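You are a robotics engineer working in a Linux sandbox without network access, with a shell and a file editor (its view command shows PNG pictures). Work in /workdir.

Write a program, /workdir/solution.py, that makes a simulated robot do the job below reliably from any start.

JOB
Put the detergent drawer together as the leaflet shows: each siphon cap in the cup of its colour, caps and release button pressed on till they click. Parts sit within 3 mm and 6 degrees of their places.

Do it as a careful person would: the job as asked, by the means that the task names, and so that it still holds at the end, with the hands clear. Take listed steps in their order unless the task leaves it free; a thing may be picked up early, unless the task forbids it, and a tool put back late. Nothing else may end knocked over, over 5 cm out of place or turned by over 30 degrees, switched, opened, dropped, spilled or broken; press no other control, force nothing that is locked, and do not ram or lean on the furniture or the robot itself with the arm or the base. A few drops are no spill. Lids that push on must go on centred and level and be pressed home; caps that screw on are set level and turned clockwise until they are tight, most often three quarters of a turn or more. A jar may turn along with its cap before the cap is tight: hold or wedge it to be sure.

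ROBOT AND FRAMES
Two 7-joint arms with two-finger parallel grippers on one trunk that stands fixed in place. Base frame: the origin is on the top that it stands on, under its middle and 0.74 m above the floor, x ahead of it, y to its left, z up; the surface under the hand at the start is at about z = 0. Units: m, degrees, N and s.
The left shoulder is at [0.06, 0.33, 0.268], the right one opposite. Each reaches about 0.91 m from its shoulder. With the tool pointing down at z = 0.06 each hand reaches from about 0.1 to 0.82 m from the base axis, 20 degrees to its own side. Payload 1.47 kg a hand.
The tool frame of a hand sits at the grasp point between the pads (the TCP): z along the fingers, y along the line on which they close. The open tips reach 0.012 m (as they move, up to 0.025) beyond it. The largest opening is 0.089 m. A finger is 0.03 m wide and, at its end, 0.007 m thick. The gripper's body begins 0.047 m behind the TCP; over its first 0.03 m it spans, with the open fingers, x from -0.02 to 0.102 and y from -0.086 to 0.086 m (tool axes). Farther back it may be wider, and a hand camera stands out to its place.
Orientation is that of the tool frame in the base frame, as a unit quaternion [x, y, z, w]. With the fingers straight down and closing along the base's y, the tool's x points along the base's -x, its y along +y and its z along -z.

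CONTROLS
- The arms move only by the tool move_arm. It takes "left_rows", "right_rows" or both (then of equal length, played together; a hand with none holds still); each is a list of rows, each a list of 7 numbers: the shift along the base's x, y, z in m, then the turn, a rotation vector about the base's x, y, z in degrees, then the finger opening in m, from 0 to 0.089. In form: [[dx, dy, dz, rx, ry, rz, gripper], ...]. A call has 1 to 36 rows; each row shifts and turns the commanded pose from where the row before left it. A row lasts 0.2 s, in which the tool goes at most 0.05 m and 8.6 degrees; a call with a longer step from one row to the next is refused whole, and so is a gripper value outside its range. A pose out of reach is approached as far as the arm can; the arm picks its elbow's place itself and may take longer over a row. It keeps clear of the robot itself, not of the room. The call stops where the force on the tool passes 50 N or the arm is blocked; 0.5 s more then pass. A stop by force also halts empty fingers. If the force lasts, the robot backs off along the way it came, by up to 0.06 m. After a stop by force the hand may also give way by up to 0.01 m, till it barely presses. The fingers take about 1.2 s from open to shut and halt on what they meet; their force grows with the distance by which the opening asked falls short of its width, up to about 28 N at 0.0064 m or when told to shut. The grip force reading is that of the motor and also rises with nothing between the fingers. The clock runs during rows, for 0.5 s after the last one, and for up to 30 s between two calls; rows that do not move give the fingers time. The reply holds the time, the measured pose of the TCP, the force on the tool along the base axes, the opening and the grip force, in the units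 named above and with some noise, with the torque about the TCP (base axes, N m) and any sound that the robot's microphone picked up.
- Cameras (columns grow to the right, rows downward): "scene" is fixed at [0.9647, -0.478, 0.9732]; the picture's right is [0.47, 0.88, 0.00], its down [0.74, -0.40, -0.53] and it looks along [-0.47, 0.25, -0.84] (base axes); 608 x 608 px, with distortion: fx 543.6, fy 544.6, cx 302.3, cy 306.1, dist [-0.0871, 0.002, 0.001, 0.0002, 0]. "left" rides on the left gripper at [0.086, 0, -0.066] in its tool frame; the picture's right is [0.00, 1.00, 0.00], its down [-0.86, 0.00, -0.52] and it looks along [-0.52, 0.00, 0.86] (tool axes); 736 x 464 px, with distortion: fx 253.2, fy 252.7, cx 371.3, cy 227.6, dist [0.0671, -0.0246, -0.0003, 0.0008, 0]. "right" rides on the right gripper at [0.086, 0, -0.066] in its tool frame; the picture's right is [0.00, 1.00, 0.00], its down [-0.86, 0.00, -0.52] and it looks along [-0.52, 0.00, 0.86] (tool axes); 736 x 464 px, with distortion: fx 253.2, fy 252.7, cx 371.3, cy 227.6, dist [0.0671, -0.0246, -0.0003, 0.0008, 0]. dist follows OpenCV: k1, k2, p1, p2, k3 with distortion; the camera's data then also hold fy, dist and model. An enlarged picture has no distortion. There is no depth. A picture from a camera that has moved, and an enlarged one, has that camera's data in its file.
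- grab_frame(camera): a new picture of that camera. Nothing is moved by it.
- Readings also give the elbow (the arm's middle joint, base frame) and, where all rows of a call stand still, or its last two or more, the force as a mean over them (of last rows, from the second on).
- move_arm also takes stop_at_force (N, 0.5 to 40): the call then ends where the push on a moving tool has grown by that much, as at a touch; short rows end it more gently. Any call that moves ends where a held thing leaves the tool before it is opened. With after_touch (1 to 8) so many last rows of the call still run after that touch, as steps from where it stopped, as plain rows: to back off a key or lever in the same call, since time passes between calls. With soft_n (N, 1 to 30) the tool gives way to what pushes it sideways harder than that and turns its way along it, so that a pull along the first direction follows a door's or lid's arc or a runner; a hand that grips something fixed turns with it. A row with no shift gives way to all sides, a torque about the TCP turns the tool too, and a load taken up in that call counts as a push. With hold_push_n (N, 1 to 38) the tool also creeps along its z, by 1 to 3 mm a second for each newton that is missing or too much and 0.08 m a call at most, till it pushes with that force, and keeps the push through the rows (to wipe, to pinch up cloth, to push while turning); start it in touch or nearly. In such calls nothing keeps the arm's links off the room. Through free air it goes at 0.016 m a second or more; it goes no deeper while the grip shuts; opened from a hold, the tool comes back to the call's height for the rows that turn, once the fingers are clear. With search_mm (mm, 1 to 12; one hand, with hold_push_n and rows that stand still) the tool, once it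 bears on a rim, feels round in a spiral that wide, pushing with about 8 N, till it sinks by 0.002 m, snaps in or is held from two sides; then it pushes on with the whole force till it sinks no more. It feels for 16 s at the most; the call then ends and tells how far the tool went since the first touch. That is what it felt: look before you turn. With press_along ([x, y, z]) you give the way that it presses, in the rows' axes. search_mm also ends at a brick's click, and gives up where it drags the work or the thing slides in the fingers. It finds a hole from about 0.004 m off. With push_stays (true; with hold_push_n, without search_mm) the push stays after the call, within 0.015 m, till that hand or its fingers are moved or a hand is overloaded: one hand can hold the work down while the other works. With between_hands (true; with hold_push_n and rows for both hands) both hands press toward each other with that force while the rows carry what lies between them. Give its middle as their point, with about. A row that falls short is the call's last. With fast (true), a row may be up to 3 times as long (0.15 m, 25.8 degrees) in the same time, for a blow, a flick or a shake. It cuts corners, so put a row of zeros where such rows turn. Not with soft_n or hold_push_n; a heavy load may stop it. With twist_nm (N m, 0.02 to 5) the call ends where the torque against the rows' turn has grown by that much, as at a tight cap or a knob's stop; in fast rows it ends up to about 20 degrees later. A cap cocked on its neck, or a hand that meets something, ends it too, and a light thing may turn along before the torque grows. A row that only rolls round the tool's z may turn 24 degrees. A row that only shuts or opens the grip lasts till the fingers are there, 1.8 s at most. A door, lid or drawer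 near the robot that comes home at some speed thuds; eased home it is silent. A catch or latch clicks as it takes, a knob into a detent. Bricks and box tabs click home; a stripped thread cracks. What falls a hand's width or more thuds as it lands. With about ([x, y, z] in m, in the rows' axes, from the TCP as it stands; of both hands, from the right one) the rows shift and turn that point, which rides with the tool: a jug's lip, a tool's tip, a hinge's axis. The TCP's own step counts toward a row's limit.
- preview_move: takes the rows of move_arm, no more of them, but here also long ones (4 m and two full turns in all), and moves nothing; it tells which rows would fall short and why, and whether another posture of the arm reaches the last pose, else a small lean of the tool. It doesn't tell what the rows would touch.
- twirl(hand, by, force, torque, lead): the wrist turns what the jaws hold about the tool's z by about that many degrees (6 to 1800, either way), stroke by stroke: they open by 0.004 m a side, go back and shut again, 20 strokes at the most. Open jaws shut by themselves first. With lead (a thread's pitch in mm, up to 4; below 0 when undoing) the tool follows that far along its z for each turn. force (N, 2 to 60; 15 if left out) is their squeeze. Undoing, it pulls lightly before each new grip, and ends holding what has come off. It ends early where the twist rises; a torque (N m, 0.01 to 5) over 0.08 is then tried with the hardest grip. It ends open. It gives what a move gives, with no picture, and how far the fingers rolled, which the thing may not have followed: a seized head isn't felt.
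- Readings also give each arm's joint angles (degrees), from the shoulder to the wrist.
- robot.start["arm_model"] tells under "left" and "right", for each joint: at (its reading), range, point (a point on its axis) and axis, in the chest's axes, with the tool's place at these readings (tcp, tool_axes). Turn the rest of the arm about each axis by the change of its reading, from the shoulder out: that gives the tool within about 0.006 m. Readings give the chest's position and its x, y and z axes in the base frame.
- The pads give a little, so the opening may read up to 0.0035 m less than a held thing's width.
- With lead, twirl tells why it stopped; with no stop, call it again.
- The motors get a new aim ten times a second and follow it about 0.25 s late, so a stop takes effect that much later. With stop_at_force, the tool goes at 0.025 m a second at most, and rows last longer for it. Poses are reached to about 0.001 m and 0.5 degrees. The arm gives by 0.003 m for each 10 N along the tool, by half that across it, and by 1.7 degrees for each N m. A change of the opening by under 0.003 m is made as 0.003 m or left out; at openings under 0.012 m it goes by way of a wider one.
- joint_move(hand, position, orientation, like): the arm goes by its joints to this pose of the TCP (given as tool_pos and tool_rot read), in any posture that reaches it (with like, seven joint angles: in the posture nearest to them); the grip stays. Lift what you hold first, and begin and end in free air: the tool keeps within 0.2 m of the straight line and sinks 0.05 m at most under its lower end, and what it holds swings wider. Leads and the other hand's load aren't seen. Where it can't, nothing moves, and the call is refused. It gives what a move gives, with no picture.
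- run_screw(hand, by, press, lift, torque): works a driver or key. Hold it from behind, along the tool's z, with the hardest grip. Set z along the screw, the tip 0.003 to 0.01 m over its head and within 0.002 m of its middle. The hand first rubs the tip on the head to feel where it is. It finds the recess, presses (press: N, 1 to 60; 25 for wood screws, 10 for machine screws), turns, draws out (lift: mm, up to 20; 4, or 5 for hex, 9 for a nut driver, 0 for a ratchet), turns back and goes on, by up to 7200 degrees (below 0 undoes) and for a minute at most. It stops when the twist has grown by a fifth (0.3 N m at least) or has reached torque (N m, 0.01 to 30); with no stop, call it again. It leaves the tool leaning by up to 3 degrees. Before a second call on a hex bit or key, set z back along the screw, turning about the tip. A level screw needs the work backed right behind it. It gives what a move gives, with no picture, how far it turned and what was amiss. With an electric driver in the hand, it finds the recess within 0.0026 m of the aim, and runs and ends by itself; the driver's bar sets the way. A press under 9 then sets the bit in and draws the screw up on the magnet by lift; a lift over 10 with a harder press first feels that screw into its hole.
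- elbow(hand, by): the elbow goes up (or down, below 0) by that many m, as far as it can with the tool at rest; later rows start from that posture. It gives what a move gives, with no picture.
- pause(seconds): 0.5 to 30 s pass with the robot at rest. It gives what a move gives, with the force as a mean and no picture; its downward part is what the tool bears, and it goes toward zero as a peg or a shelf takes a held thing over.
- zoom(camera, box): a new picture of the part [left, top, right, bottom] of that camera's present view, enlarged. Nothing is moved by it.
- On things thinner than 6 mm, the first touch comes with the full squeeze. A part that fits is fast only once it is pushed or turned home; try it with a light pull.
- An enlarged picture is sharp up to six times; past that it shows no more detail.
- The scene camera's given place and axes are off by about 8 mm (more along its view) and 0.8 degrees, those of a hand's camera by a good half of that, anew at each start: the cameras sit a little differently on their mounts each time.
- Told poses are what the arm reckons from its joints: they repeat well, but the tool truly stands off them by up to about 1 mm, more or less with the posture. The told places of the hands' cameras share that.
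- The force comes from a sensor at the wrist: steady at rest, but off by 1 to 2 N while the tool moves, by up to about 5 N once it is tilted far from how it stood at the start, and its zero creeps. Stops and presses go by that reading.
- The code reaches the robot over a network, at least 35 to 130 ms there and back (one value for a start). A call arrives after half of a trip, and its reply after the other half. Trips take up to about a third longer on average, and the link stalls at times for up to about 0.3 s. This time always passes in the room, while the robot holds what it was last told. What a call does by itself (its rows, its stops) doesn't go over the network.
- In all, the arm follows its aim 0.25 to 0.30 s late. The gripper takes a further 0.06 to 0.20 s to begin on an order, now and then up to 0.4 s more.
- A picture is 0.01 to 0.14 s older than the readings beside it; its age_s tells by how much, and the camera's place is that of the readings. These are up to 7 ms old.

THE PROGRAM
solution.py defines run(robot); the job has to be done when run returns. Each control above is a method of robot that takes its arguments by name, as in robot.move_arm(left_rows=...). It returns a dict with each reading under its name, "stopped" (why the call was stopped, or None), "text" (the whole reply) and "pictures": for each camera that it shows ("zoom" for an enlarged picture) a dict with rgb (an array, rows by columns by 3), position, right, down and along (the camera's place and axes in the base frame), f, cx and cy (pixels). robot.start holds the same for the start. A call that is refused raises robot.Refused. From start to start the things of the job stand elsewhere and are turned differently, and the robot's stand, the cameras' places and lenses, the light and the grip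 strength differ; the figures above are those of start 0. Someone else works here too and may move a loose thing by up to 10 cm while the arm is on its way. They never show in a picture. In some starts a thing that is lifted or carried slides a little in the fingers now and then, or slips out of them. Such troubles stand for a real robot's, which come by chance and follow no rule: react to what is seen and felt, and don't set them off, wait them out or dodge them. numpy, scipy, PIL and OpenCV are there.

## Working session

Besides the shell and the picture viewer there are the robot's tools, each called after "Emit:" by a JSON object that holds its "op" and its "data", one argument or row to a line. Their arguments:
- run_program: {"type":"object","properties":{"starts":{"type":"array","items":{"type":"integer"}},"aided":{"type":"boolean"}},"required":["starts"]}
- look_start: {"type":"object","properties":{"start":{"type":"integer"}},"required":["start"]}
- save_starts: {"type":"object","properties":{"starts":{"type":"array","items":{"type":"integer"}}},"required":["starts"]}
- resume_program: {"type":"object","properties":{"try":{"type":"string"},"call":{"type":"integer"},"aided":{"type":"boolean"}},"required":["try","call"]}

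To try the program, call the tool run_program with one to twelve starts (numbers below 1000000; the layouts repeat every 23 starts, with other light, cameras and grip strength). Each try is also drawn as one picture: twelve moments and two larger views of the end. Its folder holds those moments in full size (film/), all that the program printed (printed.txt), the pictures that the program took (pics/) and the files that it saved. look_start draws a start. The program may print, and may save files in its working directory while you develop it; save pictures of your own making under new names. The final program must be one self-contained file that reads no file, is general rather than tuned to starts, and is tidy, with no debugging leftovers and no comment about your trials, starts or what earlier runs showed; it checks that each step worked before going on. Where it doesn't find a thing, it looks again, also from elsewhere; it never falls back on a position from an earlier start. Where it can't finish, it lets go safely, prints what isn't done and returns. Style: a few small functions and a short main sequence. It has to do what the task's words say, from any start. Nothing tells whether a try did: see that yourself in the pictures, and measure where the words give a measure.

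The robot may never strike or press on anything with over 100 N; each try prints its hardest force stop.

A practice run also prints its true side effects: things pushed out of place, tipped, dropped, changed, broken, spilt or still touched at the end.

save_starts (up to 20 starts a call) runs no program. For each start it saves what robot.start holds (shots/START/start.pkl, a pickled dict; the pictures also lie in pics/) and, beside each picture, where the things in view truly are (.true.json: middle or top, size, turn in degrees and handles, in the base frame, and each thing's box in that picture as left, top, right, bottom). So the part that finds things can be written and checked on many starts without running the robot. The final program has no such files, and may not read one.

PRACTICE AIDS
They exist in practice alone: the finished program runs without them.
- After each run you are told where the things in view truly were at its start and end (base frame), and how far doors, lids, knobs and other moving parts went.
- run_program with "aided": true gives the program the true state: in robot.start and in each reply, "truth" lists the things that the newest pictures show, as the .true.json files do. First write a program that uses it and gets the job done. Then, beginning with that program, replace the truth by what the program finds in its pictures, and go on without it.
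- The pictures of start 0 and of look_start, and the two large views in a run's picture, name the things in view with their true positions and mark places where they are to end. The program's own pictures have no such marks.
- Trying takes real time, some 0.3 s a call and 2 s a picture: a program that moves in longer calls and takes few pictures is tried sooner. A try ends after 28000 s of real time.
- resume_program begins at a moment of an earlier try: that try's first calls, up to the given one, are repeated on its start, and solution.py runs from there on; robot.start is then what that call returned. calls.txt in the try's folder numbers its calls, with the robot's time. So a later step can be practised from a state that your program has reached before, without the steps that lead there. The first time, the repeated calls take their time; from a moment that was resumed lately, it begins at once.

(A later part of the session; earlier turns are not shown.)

```bash
cd /workdir && cat src/c_vision.py
```

```text
# ---------------------------------------------------------------- seeing

# Colours are the logarithms of red and blue over green. HUES gives each strong colour's hue and least saturation.
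TABLE_TINT, BROWN, ASIDE = np.array([[.19, -.22], [2.25, -2.6], [.76, .65]])
HUES = {'blue': (137, .3), 'green': (-142, .35), 'red': (-2, .6), 'orange': (-63, .75)}
# How far a pose may be off, in shift and turn.
UNMOVED, ON_TABLE = np.array([[.8, .8, .4, .2, .2, .5], [5, 5, .5, .3, .3, 6]])
SNUG, LOOSE, ASKEW = np.array([[.7, .7, .3, .4, .4, .7], [2, 2, 5, 4, 4, 3], [5, 5, 8, 12, 12, 8]])
GRIPPED = np.array([[1, .7, .4, 1, 2, 1], [5, 1.5, 6, 3, 10, 3], [10, 2, 10, 4, 25, 4]])
SEEN, EVIDENT = .62, 90
LEAFLET_LEAN = pose(turn=-30 * X)
LEAFLET = as_boxes([(-210, 210, 0, 150, 0, 305)])
Fit = namedtuple('Fit', 'T quality evidence')


class View:
    """An undistorted picture with its camera's pose. Its colours are taken relative to the table's."""

    def __init__(self, picture, mount, cast):
        self.told = pose(1000 * np.asarray(picture['position']))
        self.told[:3, :3] = np.transpose([picture['right'], picture['down'], picture['along']])
        self.T = self.told @ mount
        self.focal, self.middle = picture['f'], np.array([picture['cx'], picture['cy']])
        self.rgb = cv2.GaussianBlur(picture['rgb'].astype('f4'), (0, 0), .8)
        self.size = np.array(self.rgb.shape[1::-1])
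        self.chroma = np.log((self.rgb[..., ::2] + 4) / (self.rgb[..., 1:2] + 4))
        self.cast, self.colours = cast, {}
        self.clear = np.ones(self.size[::-1], bool)

    def leave_out(self, solids, within=np.inf):
        self.clear &= ~self.outline(solids, within)

    def project(self, points):
        local = carry(inv(self.T), points)
        return self.focal * local[..., :2] / np.maximum(local[..., 2:], 5) + self.middle

    def on_level(self, pixel, height):
        """Where the pixel's ray comes down to that height."""
        ray = self.T[:3, :3] @ [*(pixel - self.middle) / self.focal, 1]
        return self.T[:3, 3] + ray * (height - self.T[2, 3]) / min(ray[2], -1e-3)

    def scale(self, point):
        return self.focal / max(5, carry(inv(self.T), point)[0, 2])

    def sample(self, image, pixels):
        """The image's values at the pixels; 0 beyond its border."""
        x, y = np.moveaxis(np.clip(np.rint(pixels), 0, self.size - 1).astype(int), -1, 0)
        return image[y, x] * (abs(pixels - self.size / 2) < self.size / 2 - 2).all(-1)

    def outline(self, solids, within=np.inf):
        """The pixels that are covered by those convex solids that begin within a distance."""
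        mask = np.zeros(self.size[::-1], 'u1')
        for points in solids:
            depths = carry(inv(self.T), points)[:, 2:] - 15
            ahead = depths[:, 0] > 0
            if ahead.any() and depths.min() < within - 15:
                shares = (depths[ahead] / (depths[ahead] - depths[~ahead].T))[..., None]
                cuts = points[ahead, None] * (1 - shares) + points[~ahead] * shares
                cv2.fillConvexPoly(mask, cv2.convexHull(self.project(np.vstack([points[ahead], *cuts])).astype('i4')), 1)
        return mask > 0

    def shows(self, colour):
        """How far each pixel has a colour, from 0 to 1."""
        if colour not in self.colours:
            chroma, lit = np.float32(self.chroma - self.cast), self.rgb.max(2)
            if colour == 'table':
                share = (lit > 30) & (abs(chroma @ BROWN - 1.2) < .55) & (abs(chroma @ ASIDE) < .065)
            elif colour == 'white':
                share = np.clip(1.25 - chroma @ BROWN / .7, 0, 1) * ((lit > 50) & (chroma @ BROWN > -.9) & (abs(chroma @ ASIDE) < .12))
            else:
                hue, least = HUES[colour]
                along = chroma @ pose(turn=hue * Z)[:2, 0]
                share = (lit > 25) & (along > least) & (along > .88 * norm(chroma))
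            self.colours[colour] = np.float32(share)
        return self.colours[colour]

    def spots(self, colour):
        """The places of the patches of a colour, each with a vote that grows with the bare table round it."""
        _, labels, stats, middles = cv2.connectedComponentsWithStats(np.uint8((self.shows(colour) > .5) & self.clear))
        for label in np.flatnonzero(stats[1:, 4] > 12) + 1:
            place = self.on_level(middles[label], 18)
            if (700 if colour == 'white' else 80) < stats[label, 4] / self.scale(place) ** 2 < 40000 and norm(place[:2]) < 1150:
                near, far = (cv2.dilate(np.uint8(labels == label), np.ones((k, k))) for k in (7, 13))
                border = (far > near) & self.clear
                yield [*place, .1 + self.shows('table')[border].sum() / (border.sum() + 20)]


def colour_cast(views):
    """A camera's colour cast, from the table's brown in its views."""
    chroma = np.vstack([view.chroma[view.clear & (view.rgb[..., 1] > 40)][::11] for view in views])
    chroma = chroma[(abs(chroma @ ASIDE) < .12) & (abs(chroma @ BROWN - 1.2) < 1)]
    brown = chroma[np.argsort(chroma @ BROWN)][int(.7 * len(chroma)):int(.95 * len(chroma))].mean(0)
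    for _ in range(3):
        brown = np.average(chroma, 0, np.exp(-(norm(chroma - brown) / .05) ** 2) + 1e-12)
    return brown - TABLE_TINT


def likely_spots(views, colour):
    """The places where the views show patches of a colour, with their votes, the likeliest first."""
    spots = np.array([spot for view in views for spot in view.spots(colour)]).reshape(-1, 4)
    while len(spots):
        near = norm(spots[:, None, :2] - spots[:, :2]) < 40
        group = near[(near @ spots[:, 3]).argmax()]
        yield np.average(spots[group, :3], 0, spots[group, 3]), spots[group, 3].sum()
        spots = spots[~group]


def anneal(score, first, scatters, count=500):
    """Looks for the best-scoring row: keeps the best few and scatters new ones round them, ever more narrowly."""
    rows = first
    for stage, scatter in enumerate(scatters):
        best = rows[np.argsort(-score(rows, stage))[:25]]
        rows = np.vstack([best, best[chance.integers(len(best), size=count)] + chance.normal(size=(count, len(scatter))) @ scatter])
    return rows[score(rows, len(scatters)).argmax()]


def find_leaflet(views):
    """The pose of the leaflet's foot: where a leaning white board with bare table round it fits all views."""
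    along, up = np.linspace(-190, 190, 7), np.array([20, 70, 130])
    face = [(x, 0, z) for x in along for z in (6, 18, 110, 200, 280)] + [(s * x, 0, z) for s in (-1, 1) for x in (206, 196) for z in up]
    beside = [(s * x, 0, z) for s in (-1, 1) for x in (215, 228) for z in up]
    before = [(x, y, 0) for x in along for y in (-5, -16)]
    points = np.vstack([carry(LEAFLET_LEAN, np.array(face + beside)), before])
    weights = np.r_[np.ones(len(face)), np.full(len(beside), -2), np.full(len(before), -1.5)]
    signs = [(view.shows('white') - view.shows('table')) * view.clear for view in views]

    def score(rows, stage):
        placed = carry(pose(rows * [1, 1, 0], rows * Z), points)
        return sum(view.sample(sign, view.project(placed)) for view, sign in zip(views, signs)) @ weights

    first = chance.uniform([0, -900, 0], [1000, 900, 360], (20000, 3))
    best = anneal(score, first, [np.diag([k, k, k / 3]) for k in (30, 20, 12, 8, 4, 2)], 1200)
    return pose(best * [1, 1, 0], best * Z)


def find_table(views, leaflet):
    """The table's frame, turned about as the leaflet is, and the box of its top in that frame."""
    signs = [(2 * view.shows('table') - 1) * view.clear for view in views]
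    along, beside = np.linspace(-1, 1, 31)[:, None, None] * X, np.array([-45, -25, -10, 10, 25, 45])

    def border(frame, side, span, nearest):
        """How clearly the table ends on one side, and how far off."""
        distances = nearest + np.arange(0, 640, 8)
        points = carry(frame @ pose(turn=side * Z), span * along + (distances[:, None, None] + beside)[..., None] * Y)
        seen = sum(view.sample(sign, view.project(points)) for view, sign in zip(views, signs))
        scores = np.clip(seen, -2, 2).sum(1) @ -np.sign(beside)
        return scores.max(), distances[scores.argmax()]

    frames = leaflet @ pose(turn=np.arange(-30, 31, 1.5)[:, None] * Z)
    frame = max(frames, key=lambda T: border(T, 0, 650, 150)[0] + border(T, 180, 650, 250)[0])
    left, right, front, back = (border(frame, *side)[1] for side in ((90, 250, 400), (-90, 250, 400), (180, 650, 250), (0, 650, 150)))
    return frame, as_boxes([(-left, right, -front, back, 0, 0)])


def guesses(view, thing, spot, others):
    """The resting poses near a spot whose silhouettes best match the patch of the thing's colour."""
    shrink = min(1, np.clip(thing.radius, 20, 45) / thing.radius / view.scale(spot))
    known = view.outline([carry(other.T, solid) for other in others for solid in other.solids
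                          if other.colour == thing.colour and other not in thing.riders])
    share = view.shows(thing.colour)
    contrast = np.tanh(8 * (share - cv2.blur(share, (int(5 / shrink) * 2 + 1,) * 2)))
    signs = (share - .5 + contrast / 2) * (view.clear & ~known)
    half = int(1.5 * thing.radius * view.scale(spot) * shrink) + 6
    span = half + int((thing.radius / 2 + 45) * view.scale(spot) * shrink)
    pixel = view.project(spot)[0]
    signs = cv2.resize(signs, None, fx=shrink, fy=shrink, interpolation=cv2.INTER_AREA)
    signs = cv2.warpAffine(signs, np.c_[np.eye(2), span - ((pixel + .5) * shrink - .5)], (2 * span + 1,) * 2)
    found = []
    for rest, spin in itertools.product(thing.rests, spins(6 if thing.radius > 60 else 12)):
        centre = thing.centre(spin @ rest)
        T = pose(view.on_level(pixel, centre[2]) - centre) @ spin @ rest
        shape = np.zeros((2 * half + 1,) * 2, 'u1')
        for solid in thing.solids:
            hull = cv2.convexHull(np.int32(((view.project(carry(T, solid)) - pixel) * shrink + half) * 8))
            cv2.fillConvexPoly(shape, hull, 1, shift=3)
        outer, inner = cv2.dilate(shape, np.ones((7, 7))) - shape, shape - cv2.erode(shape, np.ones((7, 7)))
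        match = cv2.matchTemplate(signs, np.float32(shape / shape.sum() + inner / inner.sum() - 2 * outer / outer.sum()) / 4, cv2.TM_CCORR)
        _, score, _, at = cv2.minMaxLoc(match)
        found.append((score, pose(view.on_level(pixel + (np.array(at) + half - span) / shrink, centre[2]) - centre) @ spin @ rest))
    found.sort(key=lambda entry: -entry[0])
    chosen = []
    for score, T in found:
        if score > max(.2, found[0][0] - .15) and len(chosen) < 12 and all(thing.apart(T, old) > .45 * thing.radius for old in chosen):
            chosen.append(T)
    return chosen


class Edges:
    """The edges of a thing and its riders as they should show in a view, and the picture's own edges across them."""

    def __init__(self, view, thing, T, others):
        self.view, members, eye = view, [thing, *thing.riders], view.T[:3, 3]
        self.colour = np.max([view.shows(colour) for colour in {member.colour for member in members}], 0)
        poses = {other: other.T for other in others} | {rider: T @ inv(thing.T) @ rider.T for rider in thing.riders} | {thing: T}
        seen = [member.edges_seen(poses[member], eye) for member in members]
        owners = np.repeat(members, [len(points) for points, *_ in seen])
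        points, tangents, normals, outline = map(np.concatenate, zip(*seen))
        shown = view.sample(view.clear, view.project(points))
        for other, there in poses.items():
            shown &= (owners == other) | ~hidden(carry(inv(there), points), carry(inv(there), eye)[0], other.cores).any(1)
        self.share = shown.mean()
        self.points = points[shown]
        self.pixels = view.project(self.points)
        self.stretch = view.project(self.points + tangents[shown]) - self.pixels
        self.along, self.weights = unit(self.stretch), norm(self.stretch) * np.where(outline[shown], 1, .5)
        self.across = self.along[:, ::-1] * [1, -1]
        outward = view.project(self.points + normals[shown]) - self.pixels
        self.across *= np.where((outward * self.across).sum(1) < 0, -1, 1)[:, None]

    def slopes(self, about):
        """How far each point moves across its edge, in pixels, for a shift and a turn of the thing."""
        view = self.view
        depth = carry(inv(view.T), self.points)[:, 2:]
        slope = np.c_[view.focal * self.across, -((self.pixels - view.middle) * self.across).sum(1)] / depth @ view.T[:3, :3].T
        return np.c_[slope, np.radians(np.cross(self.points - about, slope))]

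    def peaks(self, reach):
        """The strength and the exact offset of the picture's edges within reach pixels of each point."""
        offsets = np.arange(-reach - 4, reach + 5)
        line = self.pixels[:, None] + self.across[:, None] * offsets[:, None]

        def read(image, aside):
            return cv2.remap(image, np.float32(line + aside * self.along[:, None]), None, cv2.INTER_LINEAR, borderMode=cv2.BORDER_REPLICATE)

        colour = sum(read(self.view.rgb, aside) for aside in (-2, 0, 2)) / 3
        rise = norm(colour[:, 4:-2] - colour[:, 2:-4]) * 90 / (colour[:, 3:-3].max(2) + 40)
        before, here, after = rise[:, :-2], rise[:, 1:-1], rise[:, 2:]
        strength = np.clip((here - 1.5) / (here + 2), 0, 1) * (here >= before) * (here > after)
        exact = offsets[4:-4] + np.clip((before - after) / np.minimum(2 * (before + after - 2 * here), -1e-6), -.5, .5)
        coloured = np.minimum(1, 2 * read(self.colour, 0))
        return strength * (.4 + .6 * np.maximum(coloured[:, 1:-7], coloured[:, 3:-5])), exact


def fit(views, thing, T, spread, others=(), axes=np.eye(3)):
    """Moves the thing's model from pose T onto the edges in the views.

    spread tells how far T may be off in shift and turn along the axes. The answer holds the pose, the share of the
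    model's edges that was found, and the evidence: the length found, less the length missed.
    """
    start, about, state = T, thing.centre(T), np.zeros(6)
    basis = np.kron(np.eye(2), axes) * spread
    scale = np.mean([view.scale(about) for view in views])
    close = max(1.2, .3 * scale)
    for search in (1, .3, 0, 0, 0):
        sides = [edges for view in views if len((edges := Edges(view, thing, T, others)).points) > 14]
        if not sides:
            return Fit(start, 0, -1000)
        J = np.vstack([edges.slopes(thing.centre(T)) for edges in sides]) @ basis
        lengths = np.concatenate([edges.weights for edges in sides])
        reach = int(np.clip(2.5 * search * norm(J).max(), 3 * close, 110))
        strength, offsets = map(np.vstack, zip(*[edges.peaks(reach) for edges in sides]))
        rows, weights = np.arange(len(J)), lengths / lengths.sum()
        if search:
            widths = np.geomspace(max(close, reach / 9), close, 5)
            blurred = [np.minimum(1, 2.5 * w * cv2.GaussianBlur(np.float32(strength), (6 * int(w) + 3, 1), w)) for w in widths]
            scatters = [np.linalg.cholesky(inv(np.eye(6) * 4 + J.T * weights @ J / w ** 2)).T for w in widths[:-1]]

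            def score(steps, stage):
                found = blurred[stage][rows, np.clip(np.rint(steps @ J.T) + reach, 0, 2 * reach).astype(int)]
                return found @ weights - .004 * ((state + steps) ** 2).sum(1)

            step = anneal(score, search * chance.normal(size=(1200, 6)) * chance.random((1200, 1)) ** .3, scatters, 300)
        else:
            nearest = (strength * np.exp(-(offsets / (2 * close)) ** 2)).argmax(1)
            strength, offsets, step = strength[rows, nearest], offsets[rows, nearest], np.zeros(6)
            for _ in range(4):
                trust = 200 / close ** 2 * weights * strength / (1 + (1.5 * (offsets - J @ step) / close) ** 2)
                step = np.linalg.solve(J.T * trust @ J + np.eye(6), J.T * trust @ offsets - state)
            quality = weights @ (np.minimum(1, 2 * strength) * (abs(offsets - J @ step) < close))
        state += step
        T = moved(start, *(basis @ state).reshape(2, 3), about)
    return Fit(T, quality * min(1, max(edges.share for edges in sides) / .2), (2 * quality - 1) * lengths.sum() / scale)


def convincing(found):
    """Whether a fit shows the thing; where much of it is in view, a smaller share of its edges will do."""
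    return found.quality > SEEN or found.quality > SEEN - .08 and found.evidence > 2 * EVIDENT


def best_fit(view, thing, tries, others, axes=np.eye(3)):
    """Fits from each pair of pose and spread in turn; a later fit has to be clearly better to count."""
    best = None
    for T, spread in tries:
        found = fit([view], thing, T, spread, others, axes)
        if best is None or found.evidence > best.evidence + .1 * abs(best.evidence) + 6:
            best = found
        if best.quality > .93:
            break
    return best


def recognise(views, thing, spot, spread, others):
    """The fitted poses of the thing near a spot with their qualities, best first."""
    fits = [fit(views, thing, T, spread, others) for T in guesses(views[-1], thing, spot, others)]
    return sorted(fits, key=lambda found: -found.evidence)


class Search:
    """Looks for a part that may lie in any way on or in the known things, by the edges which those leave unexplained."""

    def __init__(self, views, part, spot, others):
        self.views, self.part, self.spot, self.others = views, part, spot, others
        self.origin = spot[:2] - 250
        self.ground = np.zeros((500, 500), 'f4')
        for solid in sorted((carry(other.T, solid) for other in others for solid in other.solids), key=lambda solid: solid[:, 2].max()):
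            cv2.fillConvexPoly(self.ground, cv2.convexHull(np.int32((solid[:, :2] - self.origin) * 8)), solid[:, 2].max(), shift=3)
        self.shades = [self.shade(view.T[:3, 3]) for view in views]
        self.distances = [self.edge_distances(view) for view in views]
        self.skin = part.edges[:, :3] + part.edges[:, 12:13] * unit(part.edges[:, 6:9] + part.edges[:, 9:12])

    def at(self, chart, points):
        x, y = np.moveaxis(np.clip(points[..., :2] - self.origin + .5, 0, 499).astype(int), -1, 0)
        return chart[y, x]

    def shade(self, eye):
        """Up to what height each place is hidden from the eye."""
        ground = cv2.erode(self.ground, np.ones((2, 2)))
        nearer = ((t, cv2.warpAffine(ground, np.c_[(1 - t) * np.eye(2), t * (eye[:2] - self.origin)], ground.shape, flags=cv2.WARP_INVERSE_MAP))
                  for t in np.arange(.01, 64 / eye[2], .005))
        return np.max([(heights - t * eye[2]) / (1 - t) for t, heights in nearer], 0)

    def edge_distances(self, view):
        """For eight directions: how far each pixel is from an unexplained edge that runs that way beside the part's colour."""
        rgb, scale = cv2.GaussianBlur(view.rgb, (0, 0), .8), view.scale(self.spot)
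        slopes = np.array([cv2.Sobel(rgb, -1, k, 1 - k) for k in (1, 0)]) * 500 / (rgb.max(2, keepdims=True) + 40)
        dx, dy = np.take_along_axis(slopes, (slopes ** 2).sum(0).argmax(2)[None, ..., None], 3)[..., 0]
        found = (cv2.Canny(np.int16(dx), np.int16(dy), 30, 55, L2gradient=True) > 0) & view.clear
        found &= cv2.dilate(view.shows(self.part.colour), np.ones((7, 7))) > .3
        known = [Edges(view, other, other.T, self.others) for other in self.others if norm(other.centre() - self.spot) < 300]
        distances = []
        for x, y in spins(22.5)[:8, :2, 0]:
            explained = np.zeros(found.shape, 'u1')
            for edges in known:
                ends = edges.pixels[:, None] + edges.stretch[:, None] * [[-.6], [.6]]
                cv2.polylines(explained, list(np.int32(ends[abs(edges.along @ [x, y]) > .9] + .5)), False, 1, int(scale) + 2)
            wanted = found & (abs(dx * x + dy * y) < .3 * np.hypot(dx, dy)) & (explained == 0)
            distances.append(cv2.distanceTransform(np.uint8(~wanted), cv2.DIST_L2, 3) / scale)
        return np.minimum(distances, 100)

    def landed(self, T):
        """The poses moved up or down till the part just touches what lies under it."""
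        points = carry(T, self.skin)
        return raised(T, (self.at(self.ground, points) - points[..., 2]).max(-1))

    def nudged(self, T, shift, turn):
        """The poses changed at random by about a shift sideways, and a turn that moves the part's ends by about as much."""
        half = self.part.outer[0, 1]
        turns = chance.normal(size=T.shape[:-2] + (3,)) * np.degrees(turn / np.sqrt(half @ half - half ** 2))
        return self.landed(pose(chance.normal(size=turns.shape) * shift) @ T @ pose(self.part.middle, turns) @ pose(-self.part.middle))

    def score(self, T, blur, rows):
        """For each pose: the length of the part's edges that the views show, less some for those that they miss."""
        total = -.5 * self.part.centre(T)[:, 2]
        for view, shade, distances in zip(self.views, self.shades, self.distances):
            points, _, outline, shown = self.part.edges_facing(carry(inv(T), view.T[:3, 3]), rows)
            points = carry(T, points)
            pixels = view.project(points)
            stretch = view.project(points + self.part.edges[rows, 3:6] @ T[:, :3, :3].swapaxes(1, 2)) - pixels
            shown &= view.sample(view.clear, pixels) & (points[..., 2] > self.at(shade, points))
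            x, y = np.moveaxis(np.clip(pixels + .5, 0, view.size - 1).astype(int), -1, 0)
            way = np.rint(np.arctan2(stretch[..., 1], stretch[..., 0]) * 8 / np.pi).astype(int) % 8
            match = np.exp(-(distances[way, y, x] / blur) ** 2) - .3
            total += (shown * (1 + outline) * norm(stretch) * match).sum(1) / view.scale(self.spot)
        return total

    def candidates(self, count=16000):
        """A few likely poses: many are strewn about and let settle, then the better ones climb toward the edges."""
        part = self.part
        T = pose(turn=chance.uniform(0, 360, (count, 1)) * Z) @ np.array([pose(), *part.rests])[chance.integers(len(part.rests) + 1, size=count)]
        T = self.nudged(pose(self.spot + chance.normal(size=(count, 3)) * 40 - part.centre(T)) @ T, 0, 10)
        for turn in (12, 8, 6, 4):
            lower = self.nudged(T, 0, turn)
            T = np.where((part.centre(lower)[:, 2] < part.centre(T)[:, 2])[:, None, None], lower, T)
        broods = T[:, None]
        for blur, keep in zip(np.geomspace(9, 1.3, 12), np.geomspace(500, 30, 12).astype(int)):
            rows = chance.permutation(len(part.edges))[:130]
            T = broods.reshape(-1, 4, 4)
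            scores = np.concatenate([self.score(T[k:k + 500], blur, rows) for k in range(0, len(T), 500)]).reshape(len(broods), -1)
            best = broods[np.arange(len(broods)), scores.argmax(1)][np.argsort(-scores.max(1))[:keep], None]
            broods = np.concatenate([best, self.nudged(np.repeat(best, 3000 // keep, 1), blur / 2.5, blur / 2.5)], 1)
        chosen = []
        for T in best[:, 0]:
            if len(chosen) < 5 and all(norm(carry(T - old, part.outer[0, 0] + [0 * Z, 9 * Z])).max() > 4 for old in chosen):
                chosen.append(T)
        return chosen


def unearth(views, part, spot, others):
    """The best fit near a spot of a part that is astray; it may also have fallen into its seat."""
    tries = [(T, LOOSE) for T in Search(views, part, spot, others).candidates()]
    if norm(part.centre(part.home()) - spot) < 150:
        tries += [(part.home(), SNUG), (raised(part.home(), 6), LOOSE), (raised(part.home(), part.entry / 2), LOOSE)]
    best = max((fit(views, part, T, spread, others) for T, spread in tries), key=lambda found: found.evidence)
    return max(best, *[fit(views, part, T, LOOSE, others) for T in part.flips(best.T)], key=lambda found: found.evidence)
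```

```bash
cd /workdir && cat src/d_scene.py
```

```text
# ---------------------------------------------------------------- knowing where things are

class Bench:
    """The table with its things, the arm that works there, and the ways of looking at them."""

    def __init__(self, robot):
        self.robot = robot
        self.arm, self.idle = Arm(robot, 'left'), Arm(robot, 'right')
        self.arm.other, self.idle.other = self.idle, self.arm
        self.drawer, self.block = make_drawer(), make_block()
        self.parts = make_parts(self.drawer)
        self.things = [self.drawer, self.block, *self.parts]
        self.leaflet, self.table, self.overview = None, None, []
        self.scene_box = [0, 0, *robot.start['pictures']['scene']['rgb'].shape[1::-1]]
        self.spread = np.array([8, 8, 5, 1, 1, 6])

    def others(self, thing):
        return [other for other in self.things if other.known and other is not thing]

    def leaflet_solids(self):
        if self.leaflet is None:
            return []
        return [carry(self.leaflet, np.array([(x, y, z) for x in (-218, 218) for y, z in ((-6, 0), (150, 275), (215, 0))]))]

    def view(self, points=None, arm=None, with_leaflet=False):
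        """A hand camera's picture, enlarged to just hold the points."""
        arm = arm or self.arm
        focal, centre, size = arm.lens
        middle, half, within = size / 2, size / 2, np.inf
        if points is not None:
            local = carry(inv(arm.T @ CAMERA @ arm.mount), points)
            pixels = np.clip(1.02 * focal * local[:, :2] / np.maximum(local[:, 2:], 5) + centre, 0, size)
            within = local[:, 2].max()
            half = size / 2 * np.clip(((np.ptp(pixels, axis=0) + 12) / size).max(), 1 / 6, 1)
            middle = np.clip((pixels.min(0) + pixels.max(0)) / 2, half, size - half)
        box = np.clip([middle - half, middle + half], 0, size).ravel().tolist()
        view = View(self.robot.zoom(camera=arm.side, box=box)['pictures']['zoom'], arm.mount, arm.cast)
        arm.T = view.told @ inv(CAMERA)
        arm.bias = arm.T[:3, 3] - arm.told
        if arm.load:
            arm.load.T = arm.T @ arm.grip
        view.leave_out(arm.solids(.7)[:-3] + arm.other.solids(6) + ([] if with_leaflet else self.leaflet_solids()), within)
        return view

    def view_of(self, *things, margin=6):
        return self.view(np.vstack([carry(thing.T, corners(thing.outer + [0 * Z, [margin] * 3])) for thing in things]), with_leaflet=True)

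    def scene_view(self):
        view = View(self.robot.zoom(camera='scene', box=self.scene_box)['pictures']['zoom'], np.eye(4), 0)
        view.leave_out(self.arm.solids(12) + self.idle.solids(12) + self.leaflet_solids())
        view.cast = colour_cast([view])
        return view

    def in_sight(self, tools, postures, spot):
        """Whether the camera, at each tool pose, has a free line to the spot."""
        arm, eyes = self.arm, (tools @ CAMERA)[:, :3, 3]
        line = spot + np.linspace(.1, .8, 8)[:, None] * (eyes - spot)[:, None]
        fixed, own = arm.fixed_balls(), arm.balls(arm.frames(postures))[:, arm.link < 4]
        gaps = [(norm(line[:, :, None] - fixed[:, :3]) - fixed[:, 3]).min((1, 2)),
                (norm(line[:, :, None] - own[:, None]) - arm.radii[arm.link < 4]).min((1, 2)),
                *[ball_gap(carry(inv(T), line), 0, solid) for T, solid in arm.room]]
        return np.min(gaps, 0) > 20

    def has_view(self, spot):
        arm = self.arm
        x, y, depth = carry(inv(arm.T @ CAMERA), spot)[0]
        ray = (arm.T @ CAMERA)[:3, 3] - spot
        return (abs(x) < .9 * depth and -.65 * depth < y < .1 * depth and norm(ray) < 520 and ray[2] > .7 * norm(ray)
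                and self.in_sight(arm.T[None], arm.q, spot)[0])

    def face(self, spot, distance, heading=None):
        """Points the hand at a spot from above; with a heading, so that the camera stands about on that side."""
        leans = np.vstack([pose()[None], *[spins(60) @ pose(turn=lean * X) @ inv(spins(60)) for lean in (20, 40)]])
        for further in (0, 70, 160):
            tools = (pose(spot) @ leans[:, None] @ spins(45) @ DOWN @ pose(-(distance + further) * Z)).reshape(-1, 4, 4)
            postures, cost = self.arm.reach(tools, self.arm.boxes())
            cost += 4 * (1 + tools[:, 2, 2]) + np.where(self.in_sight(tools, postures, spot), 0, 5)
            if heading is not None:
                cost -= 3 * tools[:, :3, 0] @ pose(turn=heading * Z)[:3, 0]
            if np.isfinite(cost.min()):
                break
        self.arm.travel_to_best(postures, cost)
        self.arm.spread_fingers()

    def heading(self):
        return np.degrees(np.arctan2(self.arm.T[1, 0], self.arm.T[0, 0]))

    def survey(self):
        """Looks all round with both hands raised, and finds the leaflet and the side on which the work lies."""
        arms = self.arm, self.idle
        turns = [115 * np.sign(arm.q[6]) * arm.signs[6] * Z for arm in arms]
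        views = {arm: [] for arm in arms}
        for step in range(3):
            rows = {}
            for arm, turn in zip(arms, turns):
                rows.update(arm.rows(0 * Z, turn, 5) if step else arm.rows((450 - arm.T[2, 3]) * Z, 0 * Z, 5))
            reply = self.robot.move_arm(**rows)
            for arm in arms:
                arm.read(reply)
            for arm in arms:
                views[arm].append(self.view(arm=arm))
        for arm in arms:
            arm.cast = colour_cast(views[arm])
            for view in views[arm]:
                view.cast = arm.cast
        self.overview = [self.scene_view(), *views[self.arm], *views[self.idle]]
        self.leaflet = find_leaflet(self.overview)
        for view in self.overview:
            view.leave_out(self.leaflet_solids())
        self.table = find_table(self.overview, self.leaflet)
        self.fence()
        spots = [(*spot, vote) for colour in HUES for spot, vote in likely_spots(self.overview, colour) if self.inside(spot) > 0]
        if sum(y * vote for _, y, _, vote in spots) < 0:
            self.arm, self.idle = self.idle, self.arm
        self.park(np.array(spots))
        return views[self.arm]

    def inside(self, spots):
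        """How far the spots lie within the table's edges."""
        frame, ((middle, half),) = self.table
        return (half - abs(carry(inv(frame), spots) - middle))[:, :2].min(1)

    def fence(self):
        """Tells the arms where the leaflet, the wall behind the table and the neighbouring benches are."""
        frame, top = self.table
        (left, *_), (right, back, _) = corners(top)[[0, -1]]
        walls = as_boxes([(-3000, 3000, back - 30, 3000, 0, 3000), (-3000, left - 250, -3000, 3000, 0, 3000),
                          (right + 250, 3000, -3000, 3000, 0, 3000)])
        self.arm.room = self.idle.room = [(self.leaflet @ LEAFLET_LEAN, LEAFLET), (frame, walls)]

    def measure_leaflet(self):
        """Corrects the leaflet's place from close by."""
        board = Thing('leaflet', 'white', [(-210, 210, 0, 2, 0, 305, 0)])
        self.face(carry(self.leaflet, -40 * Y)[0], 300)
        found = fit([self.view(with_leaflet=True)], board, self.leaflet @ LEAFLET_LEAN, ON_TABLE * [2, 2, 1, 1, 1, .5], self.others(None))
        if found.quality > .6:
            self.leaflet = found.T @ inv(LEAFLET_LEAN)
            self.fence()

    def park(self, spots):
        """Draws the idle arm in over its own foot, turned away from the spots of the work."""
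        idle = self.idle
        tools = (pose(idle.base) @ spins(30)[:, None, None] @ pose([[250, 0, 380], [350, 0, 380]])[:, None] @ spins(90) @ DOWN).reshape(-1, 4, 4)
        postures, cost = idle.reach(tools, idle.boxes())
        cost += 2 * np.exp(-abs(idle.clearance(postures, idle.boxes())) / 40) + 2 * (postures[:, 5] < 0)
        balls = np.concatenate([idle.balls(idle.frames(postures))[:, idle.link > 2], tools[:, None, :3, 3]], 1)
        spots = np.vstack([spots, [*self.arm.base / 2, spots[:, 3].mean()]])
        cost += np.exp((400 - norm(balls[:, :, None, :2] - spots[:, :2]).min(1)) / 100) @ spots[:, 3] / spots[:, 3].mean()
        idle.travel_to_best(postures, cost)

    def change_arms(self):
        """Parks the working arm and goes on with the other one."""
        self.arm, self.idle = self.idle, self.arm
        self.park(np.array([[*thing.centre(), 1] for thing in self.things if thing.T is not None]))

    def calibrate(self):
        """Finds how the camera truly sits on the hand, from the drawer as it shows from four sides."""
        self.find([self.drawer])
        drawer, arm, start = self.drawer, self.arm, self.heading()
        marks, sightings = corners(drawer.outer), []
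        for heading in start + np.arange(1, 5) * 90:
            self.face(drawer.centre(), 170, heading)
            view = self.view_of(drawer, margin=18)
            found = fit([view], drawer, drawer.T, np.array([8, 8, 6, 2, 2, 3]))
            if found.quality < .7:
                drawer.known = False
                raise Setback('the drawer is not where it was')
            sightings.append((view.told, carry(inv(view.T) @ found.T, marks)))

        def errors(x):
            placed = carry(pose(x[6:9], x[9] * Z), marks)
            return np.concatenate([*[(carry(told @ pose(x[:3], x[3:6]), seen) - placed).ravel() for told, seen in sightings],
                                   x[:3] / 10, x[3:6], x[8:9] * 3])

        x = least_squares(errors, [0] * 6 + [*drawer.T[:2, 3], 0, np.degrees(np.arctan2(drawer.T[1, 0], drawer.T[0, 0]))]).x
        drawer.known = abs(errors(x)[:-7]).max() < 3
        if not drawer.known:
            raise Setback('the views of the drawer disagree')
        arm.mount, self.spread = pose(x[:3], x[3:6]), ON_TABLE
        drawer.seen_at(pose(x[6:9], x[9] * Z))

    def identify(self, things, spot, views):
        """Adds a view of a spot to the views, and tries which of the things lies there and how.

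        Returns that thing, if any, and whether its pose is beyond doubt.
        """
        reach = max(thing.radius for thing in things) + 15
        views.append(self.view(spot + CORNERS * [reach, reach, 15] * .8))
        fits = [(found, thing) for thing in things if not thing.astray
                for found in recognise(views, thing, spot, self.spread, self.others(thing))]
        fits += [(fit(views, thing, thing.T, spread, self.others(thing)), thing) for thing in things if thing.known or thing.riders
                 for spread in (2 * UNMOVED, self.spread)]
        best, thing = max(fits, key=lambda entry: entry[0].evidence, default=(None, None))
        if best is None or not convincing(best):
            return None, False
        thing.seen_at(best.T)
        rivals = [found.evidence for found, other in fits if other is not thing or thing.apart(found.T, best.T) > thing.radius / 3]
        return thing, best.evidence > max(rivals, default=0) + 10

    def explained(self, spot, colour):
        """Whether a patch of colour belongs to a known thing or lies off the table."""
        things = [thing for thing in self.others(None) if thing.colour == colour and (self.drawer.known or thing not in self.drawer.riders)]
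        return self.inside(spot)[0] < 20 or spot[0] < -120 or any(
            ball_gap(carry(inv(thing.T), spot), 0, thing.outer) < 20 for thing in things)

    def find(self, things):
        """Finds those of the things that are not known: at their last places, by the overview, then by looking round."""
        for lap in range(3):
            for colour in dict.fromkeys(thing.colour for thing in things):
                last = [thing.centre() * [1, 1, 0] + 18 * Z for thing in things if thing.colour == colour and thing.T is not None]
                spots = [spot for spot, _ in likely_spots(self.overview, colour) if not self.explained(spot, colour)]
                for spot in (last + spots)[:5 + 2 * lap]:
                    missing = [thing for thing in things if thing.colour == colour and not thing.known]
                    if missing and not self.explained(spot, colour):
                        try:
                            if lap > 1 or not self.has_view(spot):
                                self.face(spot, 260, self.heading() + 90 if lap > 1 else None)
                            self.identify(missing, spot, [])
                        except Setback:
                            continue
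            if all(thing.known for thing in things):
                return
            self.look_round(next(thing for thing in things if not thing.known), lap)
        missing = [thing for thing in things if not thing.known]
        for thing in missing:
            thing.astray = thing.T is not None and thing is not self.drawer
        raise Setback('not found: ' + ', '.join(thing.name for thing in missing))

    def rummage(self, part, spot):
        """Looks from three sides for a part that is astray near a spot. Tells whether it was found."""
        views, reach = [], part.radius + 75
        for heading in self.heading() + np.array([0, 120, 240]):
            self.face(spot, 80 + reach / 2, heading)
            views.append(self.view(spot + CORNERS * [reach, reach, 15] * .8))
        if norm(self.drawer.centre() - spot) < 150:
            self.track(self.drawer, [UNMOVED, ON_TABLE * .6], views[-1])
        found = unearth(views, part, spot, self.others(part))
        if found.quality > SEEN - .07 and found.evidence > EVIDENT:
            part.seen_at(found.T)
        return part.known

    def find_stray(self, part):
        """Finds a part that is astray: where it was last, where its colour shows, or in another thing."""
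        spots = [part.centre() * [1, 1, 0] + 18 * Z]
        for lap in range(3):
            for spot in spots:
                with contextlib.suppress(Setback):
                    if self.rummage(part, spot):
                        return
            self.look_round(part, lap)
            spots = [spot for spot, _ in likely_spots(self.overview, part.colour) if not self.explained(spot, part.colour)][:2]
            holders = [*carry(self.drawer.T, np.array([[-50, 0, 18], [50, 0, 18]])),
                       *[other.centre() for other in self.others(part)[1:] if other not in self.drawer.riders]]
            spots += sorted(holders, key=lambda spot: norm(spot - part.centre()))[:2 + 2 * lap]
        raise Setback(f'not found: {part.name}')

    def look_round(self, thing, lap):
        """Takes a new overview, from over the thing's last place at first, and from farther off in later laps."""
        middle = np.append(self.arm.base[:2] / 2 + [280, 0], 0) if thing.T is None else thing.centre() * [1, 1, 0]
        self.overview = []
        for turn in (0, 180):
            heading = self.heading() + turn + 60 * lap
            self.face(middle + (lap > 1) * 150 * pose(turn=heading * Z)[:3, 0], 330, heading)
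            self.overview.append(self.view())
        self.overview.append(self.scene_view())

    def look(self, thing):
        """Makes sure of a thing's pose from close by, from other sides too while it is in doubt. Tells whether the hand stayed."""
        views = []
        for turn in (0, 90, 90):
            if turn:
                self.face(thing.centre(), 110, self.heading() + turn)
            seen, sure = self.identify([thing], thing.centre(), views)
            if not seen:
                thing.known = False
                raise Setback(f'the {thing.name} is not where it was')
            if sure:
                break
        return len(views) == 1

    def track(self, thing, spreads, view=None, axes=np.eye(3)):
        """Corrects a known thing's pose by a picture. Tells whether it was seen there."""
        found = best_fit(view or self.view_of(thing), thing, [(thing.T, spread) for spread in spreads], self.others(thing), axes)
        if convincing(found):
            thing.seen_at(found.T)
        return convincing(found)

    def track_drawer(self):
        before = self.drawer.T
        if not self.track(self.drawer, [UNMOVED, ON_TABLE * .6]) or self.drawer.apart(before, self.drawer.T) > 8:
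            self.drawer.known = False
            raise Setback('the drawer is not where it was')

    def track_load(self, view=None):
        """Measures how the part sits in the fingers, where it may also have swung round. Tells whether it was seen."""
        arm, part = self.arm, self.arm.load
        seen = self.track(part, GRIPPED, view, arm.T[:3, :3])
        if not seen:
            pad = arm.T @ pose((fingertip(arm.width) - 5) * Z)
            swung = pad @ pose(turn=np.arange(-90, 91, 30)[:, None] * Y) @ inv(pad) @ part.T
            view = self.view(carry(swung, corners(part.outer)).reshape(-1, 3), with_leaflet=True)
            found = best_fit(view, part, [(T, GRIPPED[1]) for T in swung], self.others(part), arm.T[:3, :3])
            if seen := found.quality > SEEN + .1 and found.evidence > EVIDENT:
                part.seen_at(found.T)
        arm.grip = inv(arm.T) @ part.T
        return seen

    def take_stock(self):
        """Gets to know the leaflet, the camera and the places of all things."""
        views = self.survey()
        persist(self.calibrate, 4)
        for view in views:
            view.T = view.told @ self.arm.mount
        persist(self.measure_leaflet)
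        persist(lambda: self.find(self.parts), 2)
        divider, flap = self.parts[:2]
        self.block.seen_at(flap.T @ pose([0, 22 * np.sign(carry(inv(flap.T), divider.centre())[0, 1]), -8]))
        self.overview = []
```

```bash
cd /workdir && cat src/f_job.py
```

```text
# ---------------------------------------------------------------- handling

TOUCH = 5
IN_PLACE = 2.5


def approach(bench, planner):
    """Brings the hand over the part and makes sure of the part's pose. Returns the grasp's number and the tool's pose."""
    arm, part = bench.arm, planner.part
    for _ in range(6):
        planner.look_ahead()
        cost, number, tool = planner.best_pick(part.T)
        if np.isinf(cost):
            if planner.daring:
                break
            planner.dare()
            continue
        width, planned = planner.grasps.width[number], part.T
        postures, cost = planner.reach(tool[None], hand_boxes(width, min(89, width + PLAY)))
        if np.isfinite(cost[0]):
            if arm.clearance(postures, arm.boxes())[0] < 5:
                arm.open_to(width + PLAY)
            arm.travel(postures[0])
            stayed = bench.look(part)
            if part.apart(planned, part.T) > 4:
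                continue
            if not stayed:
                arm.travel(postures[0])
            tool = part.twin(part.T, planned) @ inv(planned) @ tool
            if arm.can_dip(tool):
                return number, tool
            arm.bar(postures[0])
        planner.shun(number, 3)
    if planner.roomy:
        raise OutOfReach('it is out of reach')
    part.known, part.astray = False, True
    raise Setback('the fingers have no room to take it')


def pick_up(bench, planner):
    """Takes the part and lifts it."""
    arm, part = bench.arm, planner.part
    number, tool = approach(bench, planner)
    width, grip = planner.grasps.width[number], inv(planner.grasps.tool[number])
    part.T = before = tool @ grip
    planner.shun(number, .2)
    fingers = carry(tool, corners(hand_boxes(width, min(89, width + PLAY))[:2]))
    clear = carry(part.T, corners(part.outer))[:, 2].max() - fingers[:, 2].min() + 8
    arm.opening = min(89, width + PLAY)
    arm.move(raised(tool, clear), 50)
    if not bench.track(part, [2 * UNMOVED, ON_TABLE * .6]) or part.apart(before, part.T) > 4:
        part.known = False
        planner.shun(number, .5)
        raise Setback('it is not where it was')
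    tool = part.twin(part.T, before) @ inv(grip)
    if norm(difference(arm.T, tool)[0][:2]) > 1.2 or abs(arm.width - arm.opening) > 1.5:
        arm.move(raised(tool, clear))
    part.known, part.astray = False, True
    if not arm.move(tool, 20, stop_at_force=TOUCH) and norm(difference(arm.T, tool)[0]) > 2:
        raise Setback('the hand met something on its way down')
    arm.open_to(0)
    if not -4 < arm.width - width < 2.5 or arm.width < .6:
        raise Setback('the fingers missed it')
    arm.load, arm.grip, arm.held = part, grip, arm.width
    part.known, part.astray = True, False
    arm.rise()
    bench.track_load()


def let_go(arm):
    """Opens the fingers a little and draws them straight up."""
    arm.load = None
    if arm.width < 80:
        arm.open_to(arm.width + PLAY)
    arm.withdraw()


def set_down(bench, planner):
    """Puts the held part on a free place, so that it can be taken anew."""
    arm, part = bench.arm, planner.part
    posture, target, last = planner.best_set_down()
    arm.travel(posture)
    for height in (12, 3):
        part.known = bench.track_load()
        height = height if part.known else 40
        arm.move(raised(part.twin(target, part.T) @ inv(arm.grip), height), 80)
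    arm.move(raised(arm.T, -3 - height), 4 + height / 4, stop_at_force=2)
    part.T = part.twin(last, part.T)
    if not part.known or part.apart(target, last) > 1:
        part.known, part.astray = False, True
    let_go(arm)


def line_up(bench, part, offset):
    """Holds the part at an offset from its seat, by sight of both."""
    arm = bench.arm
    for _ in range(4):
        bench.track_drawer()
        view = bench.view_of(part, *[part.host] * (part.host is not bench.drawer))
        if part.host is not bench.drawer:
            bench.track(part.host, [SNUG], view)
        if not bench.track_load(view):
            return False
        target = pose(offset) @ part.twin(part.home(), part.T)
        off = part.apart(part.T, target)
        if off > .5:
            arm.move(target @ inv(arm.grip), 80)
        if off < 3:
            return True


def lower(arm, depth):
    """Lowers the held part by feel, and wiggles it where it catches. Tells whether it went down by depth."""
    goal = arm.T[2, 3] - depth
    for size in (1, 1.5, 2, None):
        arm.move(raised(arm.T, goal - arm.T[2, 3]), 6, stop_at_force=2.5)
        if arm.T[2, 3] < goal + 2.5 or not size:
            return arm.T[2, 3] < goal + 4
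        arm.wiggle(size, 2.5)
        arm.move(raised(arm.T, 1.5))


def insert(bench, part, posture, height):
    """Lowers the held part into its seat and lets go there. Tells whether it went in."""
    arm, height = bench.arm, max(height, 6 * part.clicks)
    arm.travel(posture)
    for aside in (0 * Y, Y, -Y):
        if not line_up(bench, part, bench.drawer.T[:3, :3] @ aside + (part.entry + 4) * Z):
            break
        above = arm.T[2, 3]
        down = lower(arm, part.entry + 4 - height)
        bench.track_load()
        if down and over_seat(part):
            let_go(arm)
            return True
        arm.move(raised(arm.T, above - arm.T[2, 3]), 40)
    return False


def over_seat(part):
    """Whether the part stands about straight in the mouth of its seat, or deeper."""
    home = part.twin(part.home(), part.T)
    shift = part.centre() - part.centre(home)
    return norm(shift[:2]) < 4 and shift[2] < part.entry and norm(difference(home, part.T)[1]) < 7


def press(arm, part, tool, posture):
    """Presses the part home with the shut fingertips. Tells whether it clicked, or was felt at the right height."""
    above = max(0, part.T[2, 3] - part.home()[2, 3]) + 6
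    arm.open_to(0)
    arm.travel(posture)
    arm.move(raised(tool, above), 40)
    for force in (25, 40, None) if part.clicks else (10,):
        arm.move(raised(arm.T, tool[2, 3] - 20 - arm.T[2, 3]), 8, **{'stop_at_force': force} if force else {})
        if arm.clicked:
            break
    home = arm.clicked or abs(arm.T[2, 3] - tool[2, 3]) < 2
    arm.withdraw()
    return home


def look_at_seat(bench, part):
    """Measures the drawer and a part that should be in its seat. Tells whether the part was seen."""
    bench.track_drawer()
    tries = [(part.twin(part.home(), part.T), SNUG), (part.T, LOOSE), (part.T, ASKEW)]
    found = best_fit(bench.view_of(part, margin=12), part, tries, bench.others(part))
    if found.quality > SEEN:
        part.seen_at(found.T)
    return found.quality > SEEN


def settle(bench, planner):
    """Makes sure that a part over its seat is home: by sight, and by pressing if it has to click or is in doubt."""
    part = planner.part
    seen = look_at_seat(bench, part)
    if not seen or part.clicks or part.apart(part.T, part.home()) > IN_PLACE:
        pressing = over_seat(part) and planner.best_press()
        if not (pressing and press(bench.arm, part, *pressing)):
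            part.known, part.astray = seen and not pressing, True
            return False
        part.T = part.twin(part.home(), part.T)
    bench.drawer.riders.append(part)
    return True


def fetch(bench, planner):
    """Has the other arm move the part to where the working arm can take it."""
    try:
        bench.change_arms()
        if (bench.arm.mount == np.eye(4)).all():
            bench.calibrate()
        pick_up(bench, planner)
        set_down(bench, planner)
    finally:
        put_away(bench.arm)
        bench.change_arms()


def fit_part(bench, part):
    """Works on one part till it is seen in its seat."""
    arm, planner = bench.arm, Planner(bench, part)
    for _ in range(16):
        try:
            bench.find([bench.drawer] if part.astray or arm.load else [bench.drawer, part])
            if not (part.known or arm.load):
                bench.find_stray(part)
            if not arm.load and over_seat(part) and settle(bench, planner):
                return
            if not arm.load:
                try:
                    pick_up(bench, planner)
                except OutOfReach:
                    fetch(bench, planner)
                    continue
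            number = planner.held()
            direct = planner.direct[number] < planner.onward[number] + .5
            seating = direct and planner.best_seating()
            if not (seating and insert(bench, part, *seating)):
                planner.shun(number, 2 * direct)
                set_down(bench, planner)
        except (Setback, bench.robot.Refused) as setback:
            print(f'{part.name}: {setback}')
            recover(arm)
    raise Setback(f'the {part.name} could not be fitted')


def recover(arm):
    """Gets the hand clear after a setback."""
    with contextlib.suppress(Setback):
        if arm.load:
            return arm.rise()
    with contextlib.suppress(Setback):
        if not arm.load:
            let_go(arm)


def put_away(arm):
    """Lowers whatever the hand still holds till it rests on something, and lets go."""
    with contextlib.suppress(Setback):
        if arm.load:
            arm.move(raised(arm.T, -arm.T[2, 3]), 12, stop_at_force=3)
            arm.load.known, arm.load = False, None
    recover(arm)


def run(robot):
    bench = Bench(robot)
    try:
        bench.take_stock()
        for part in bench.parts:
            fit_part(bench, part)
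    except (Setback, robot.Refused) as setback:
        print(f'{setback}; not done:', ', '.join(part.name for part in bench.parts if part not in bench.drawer.riders))
    put_away(bench.arm)
```

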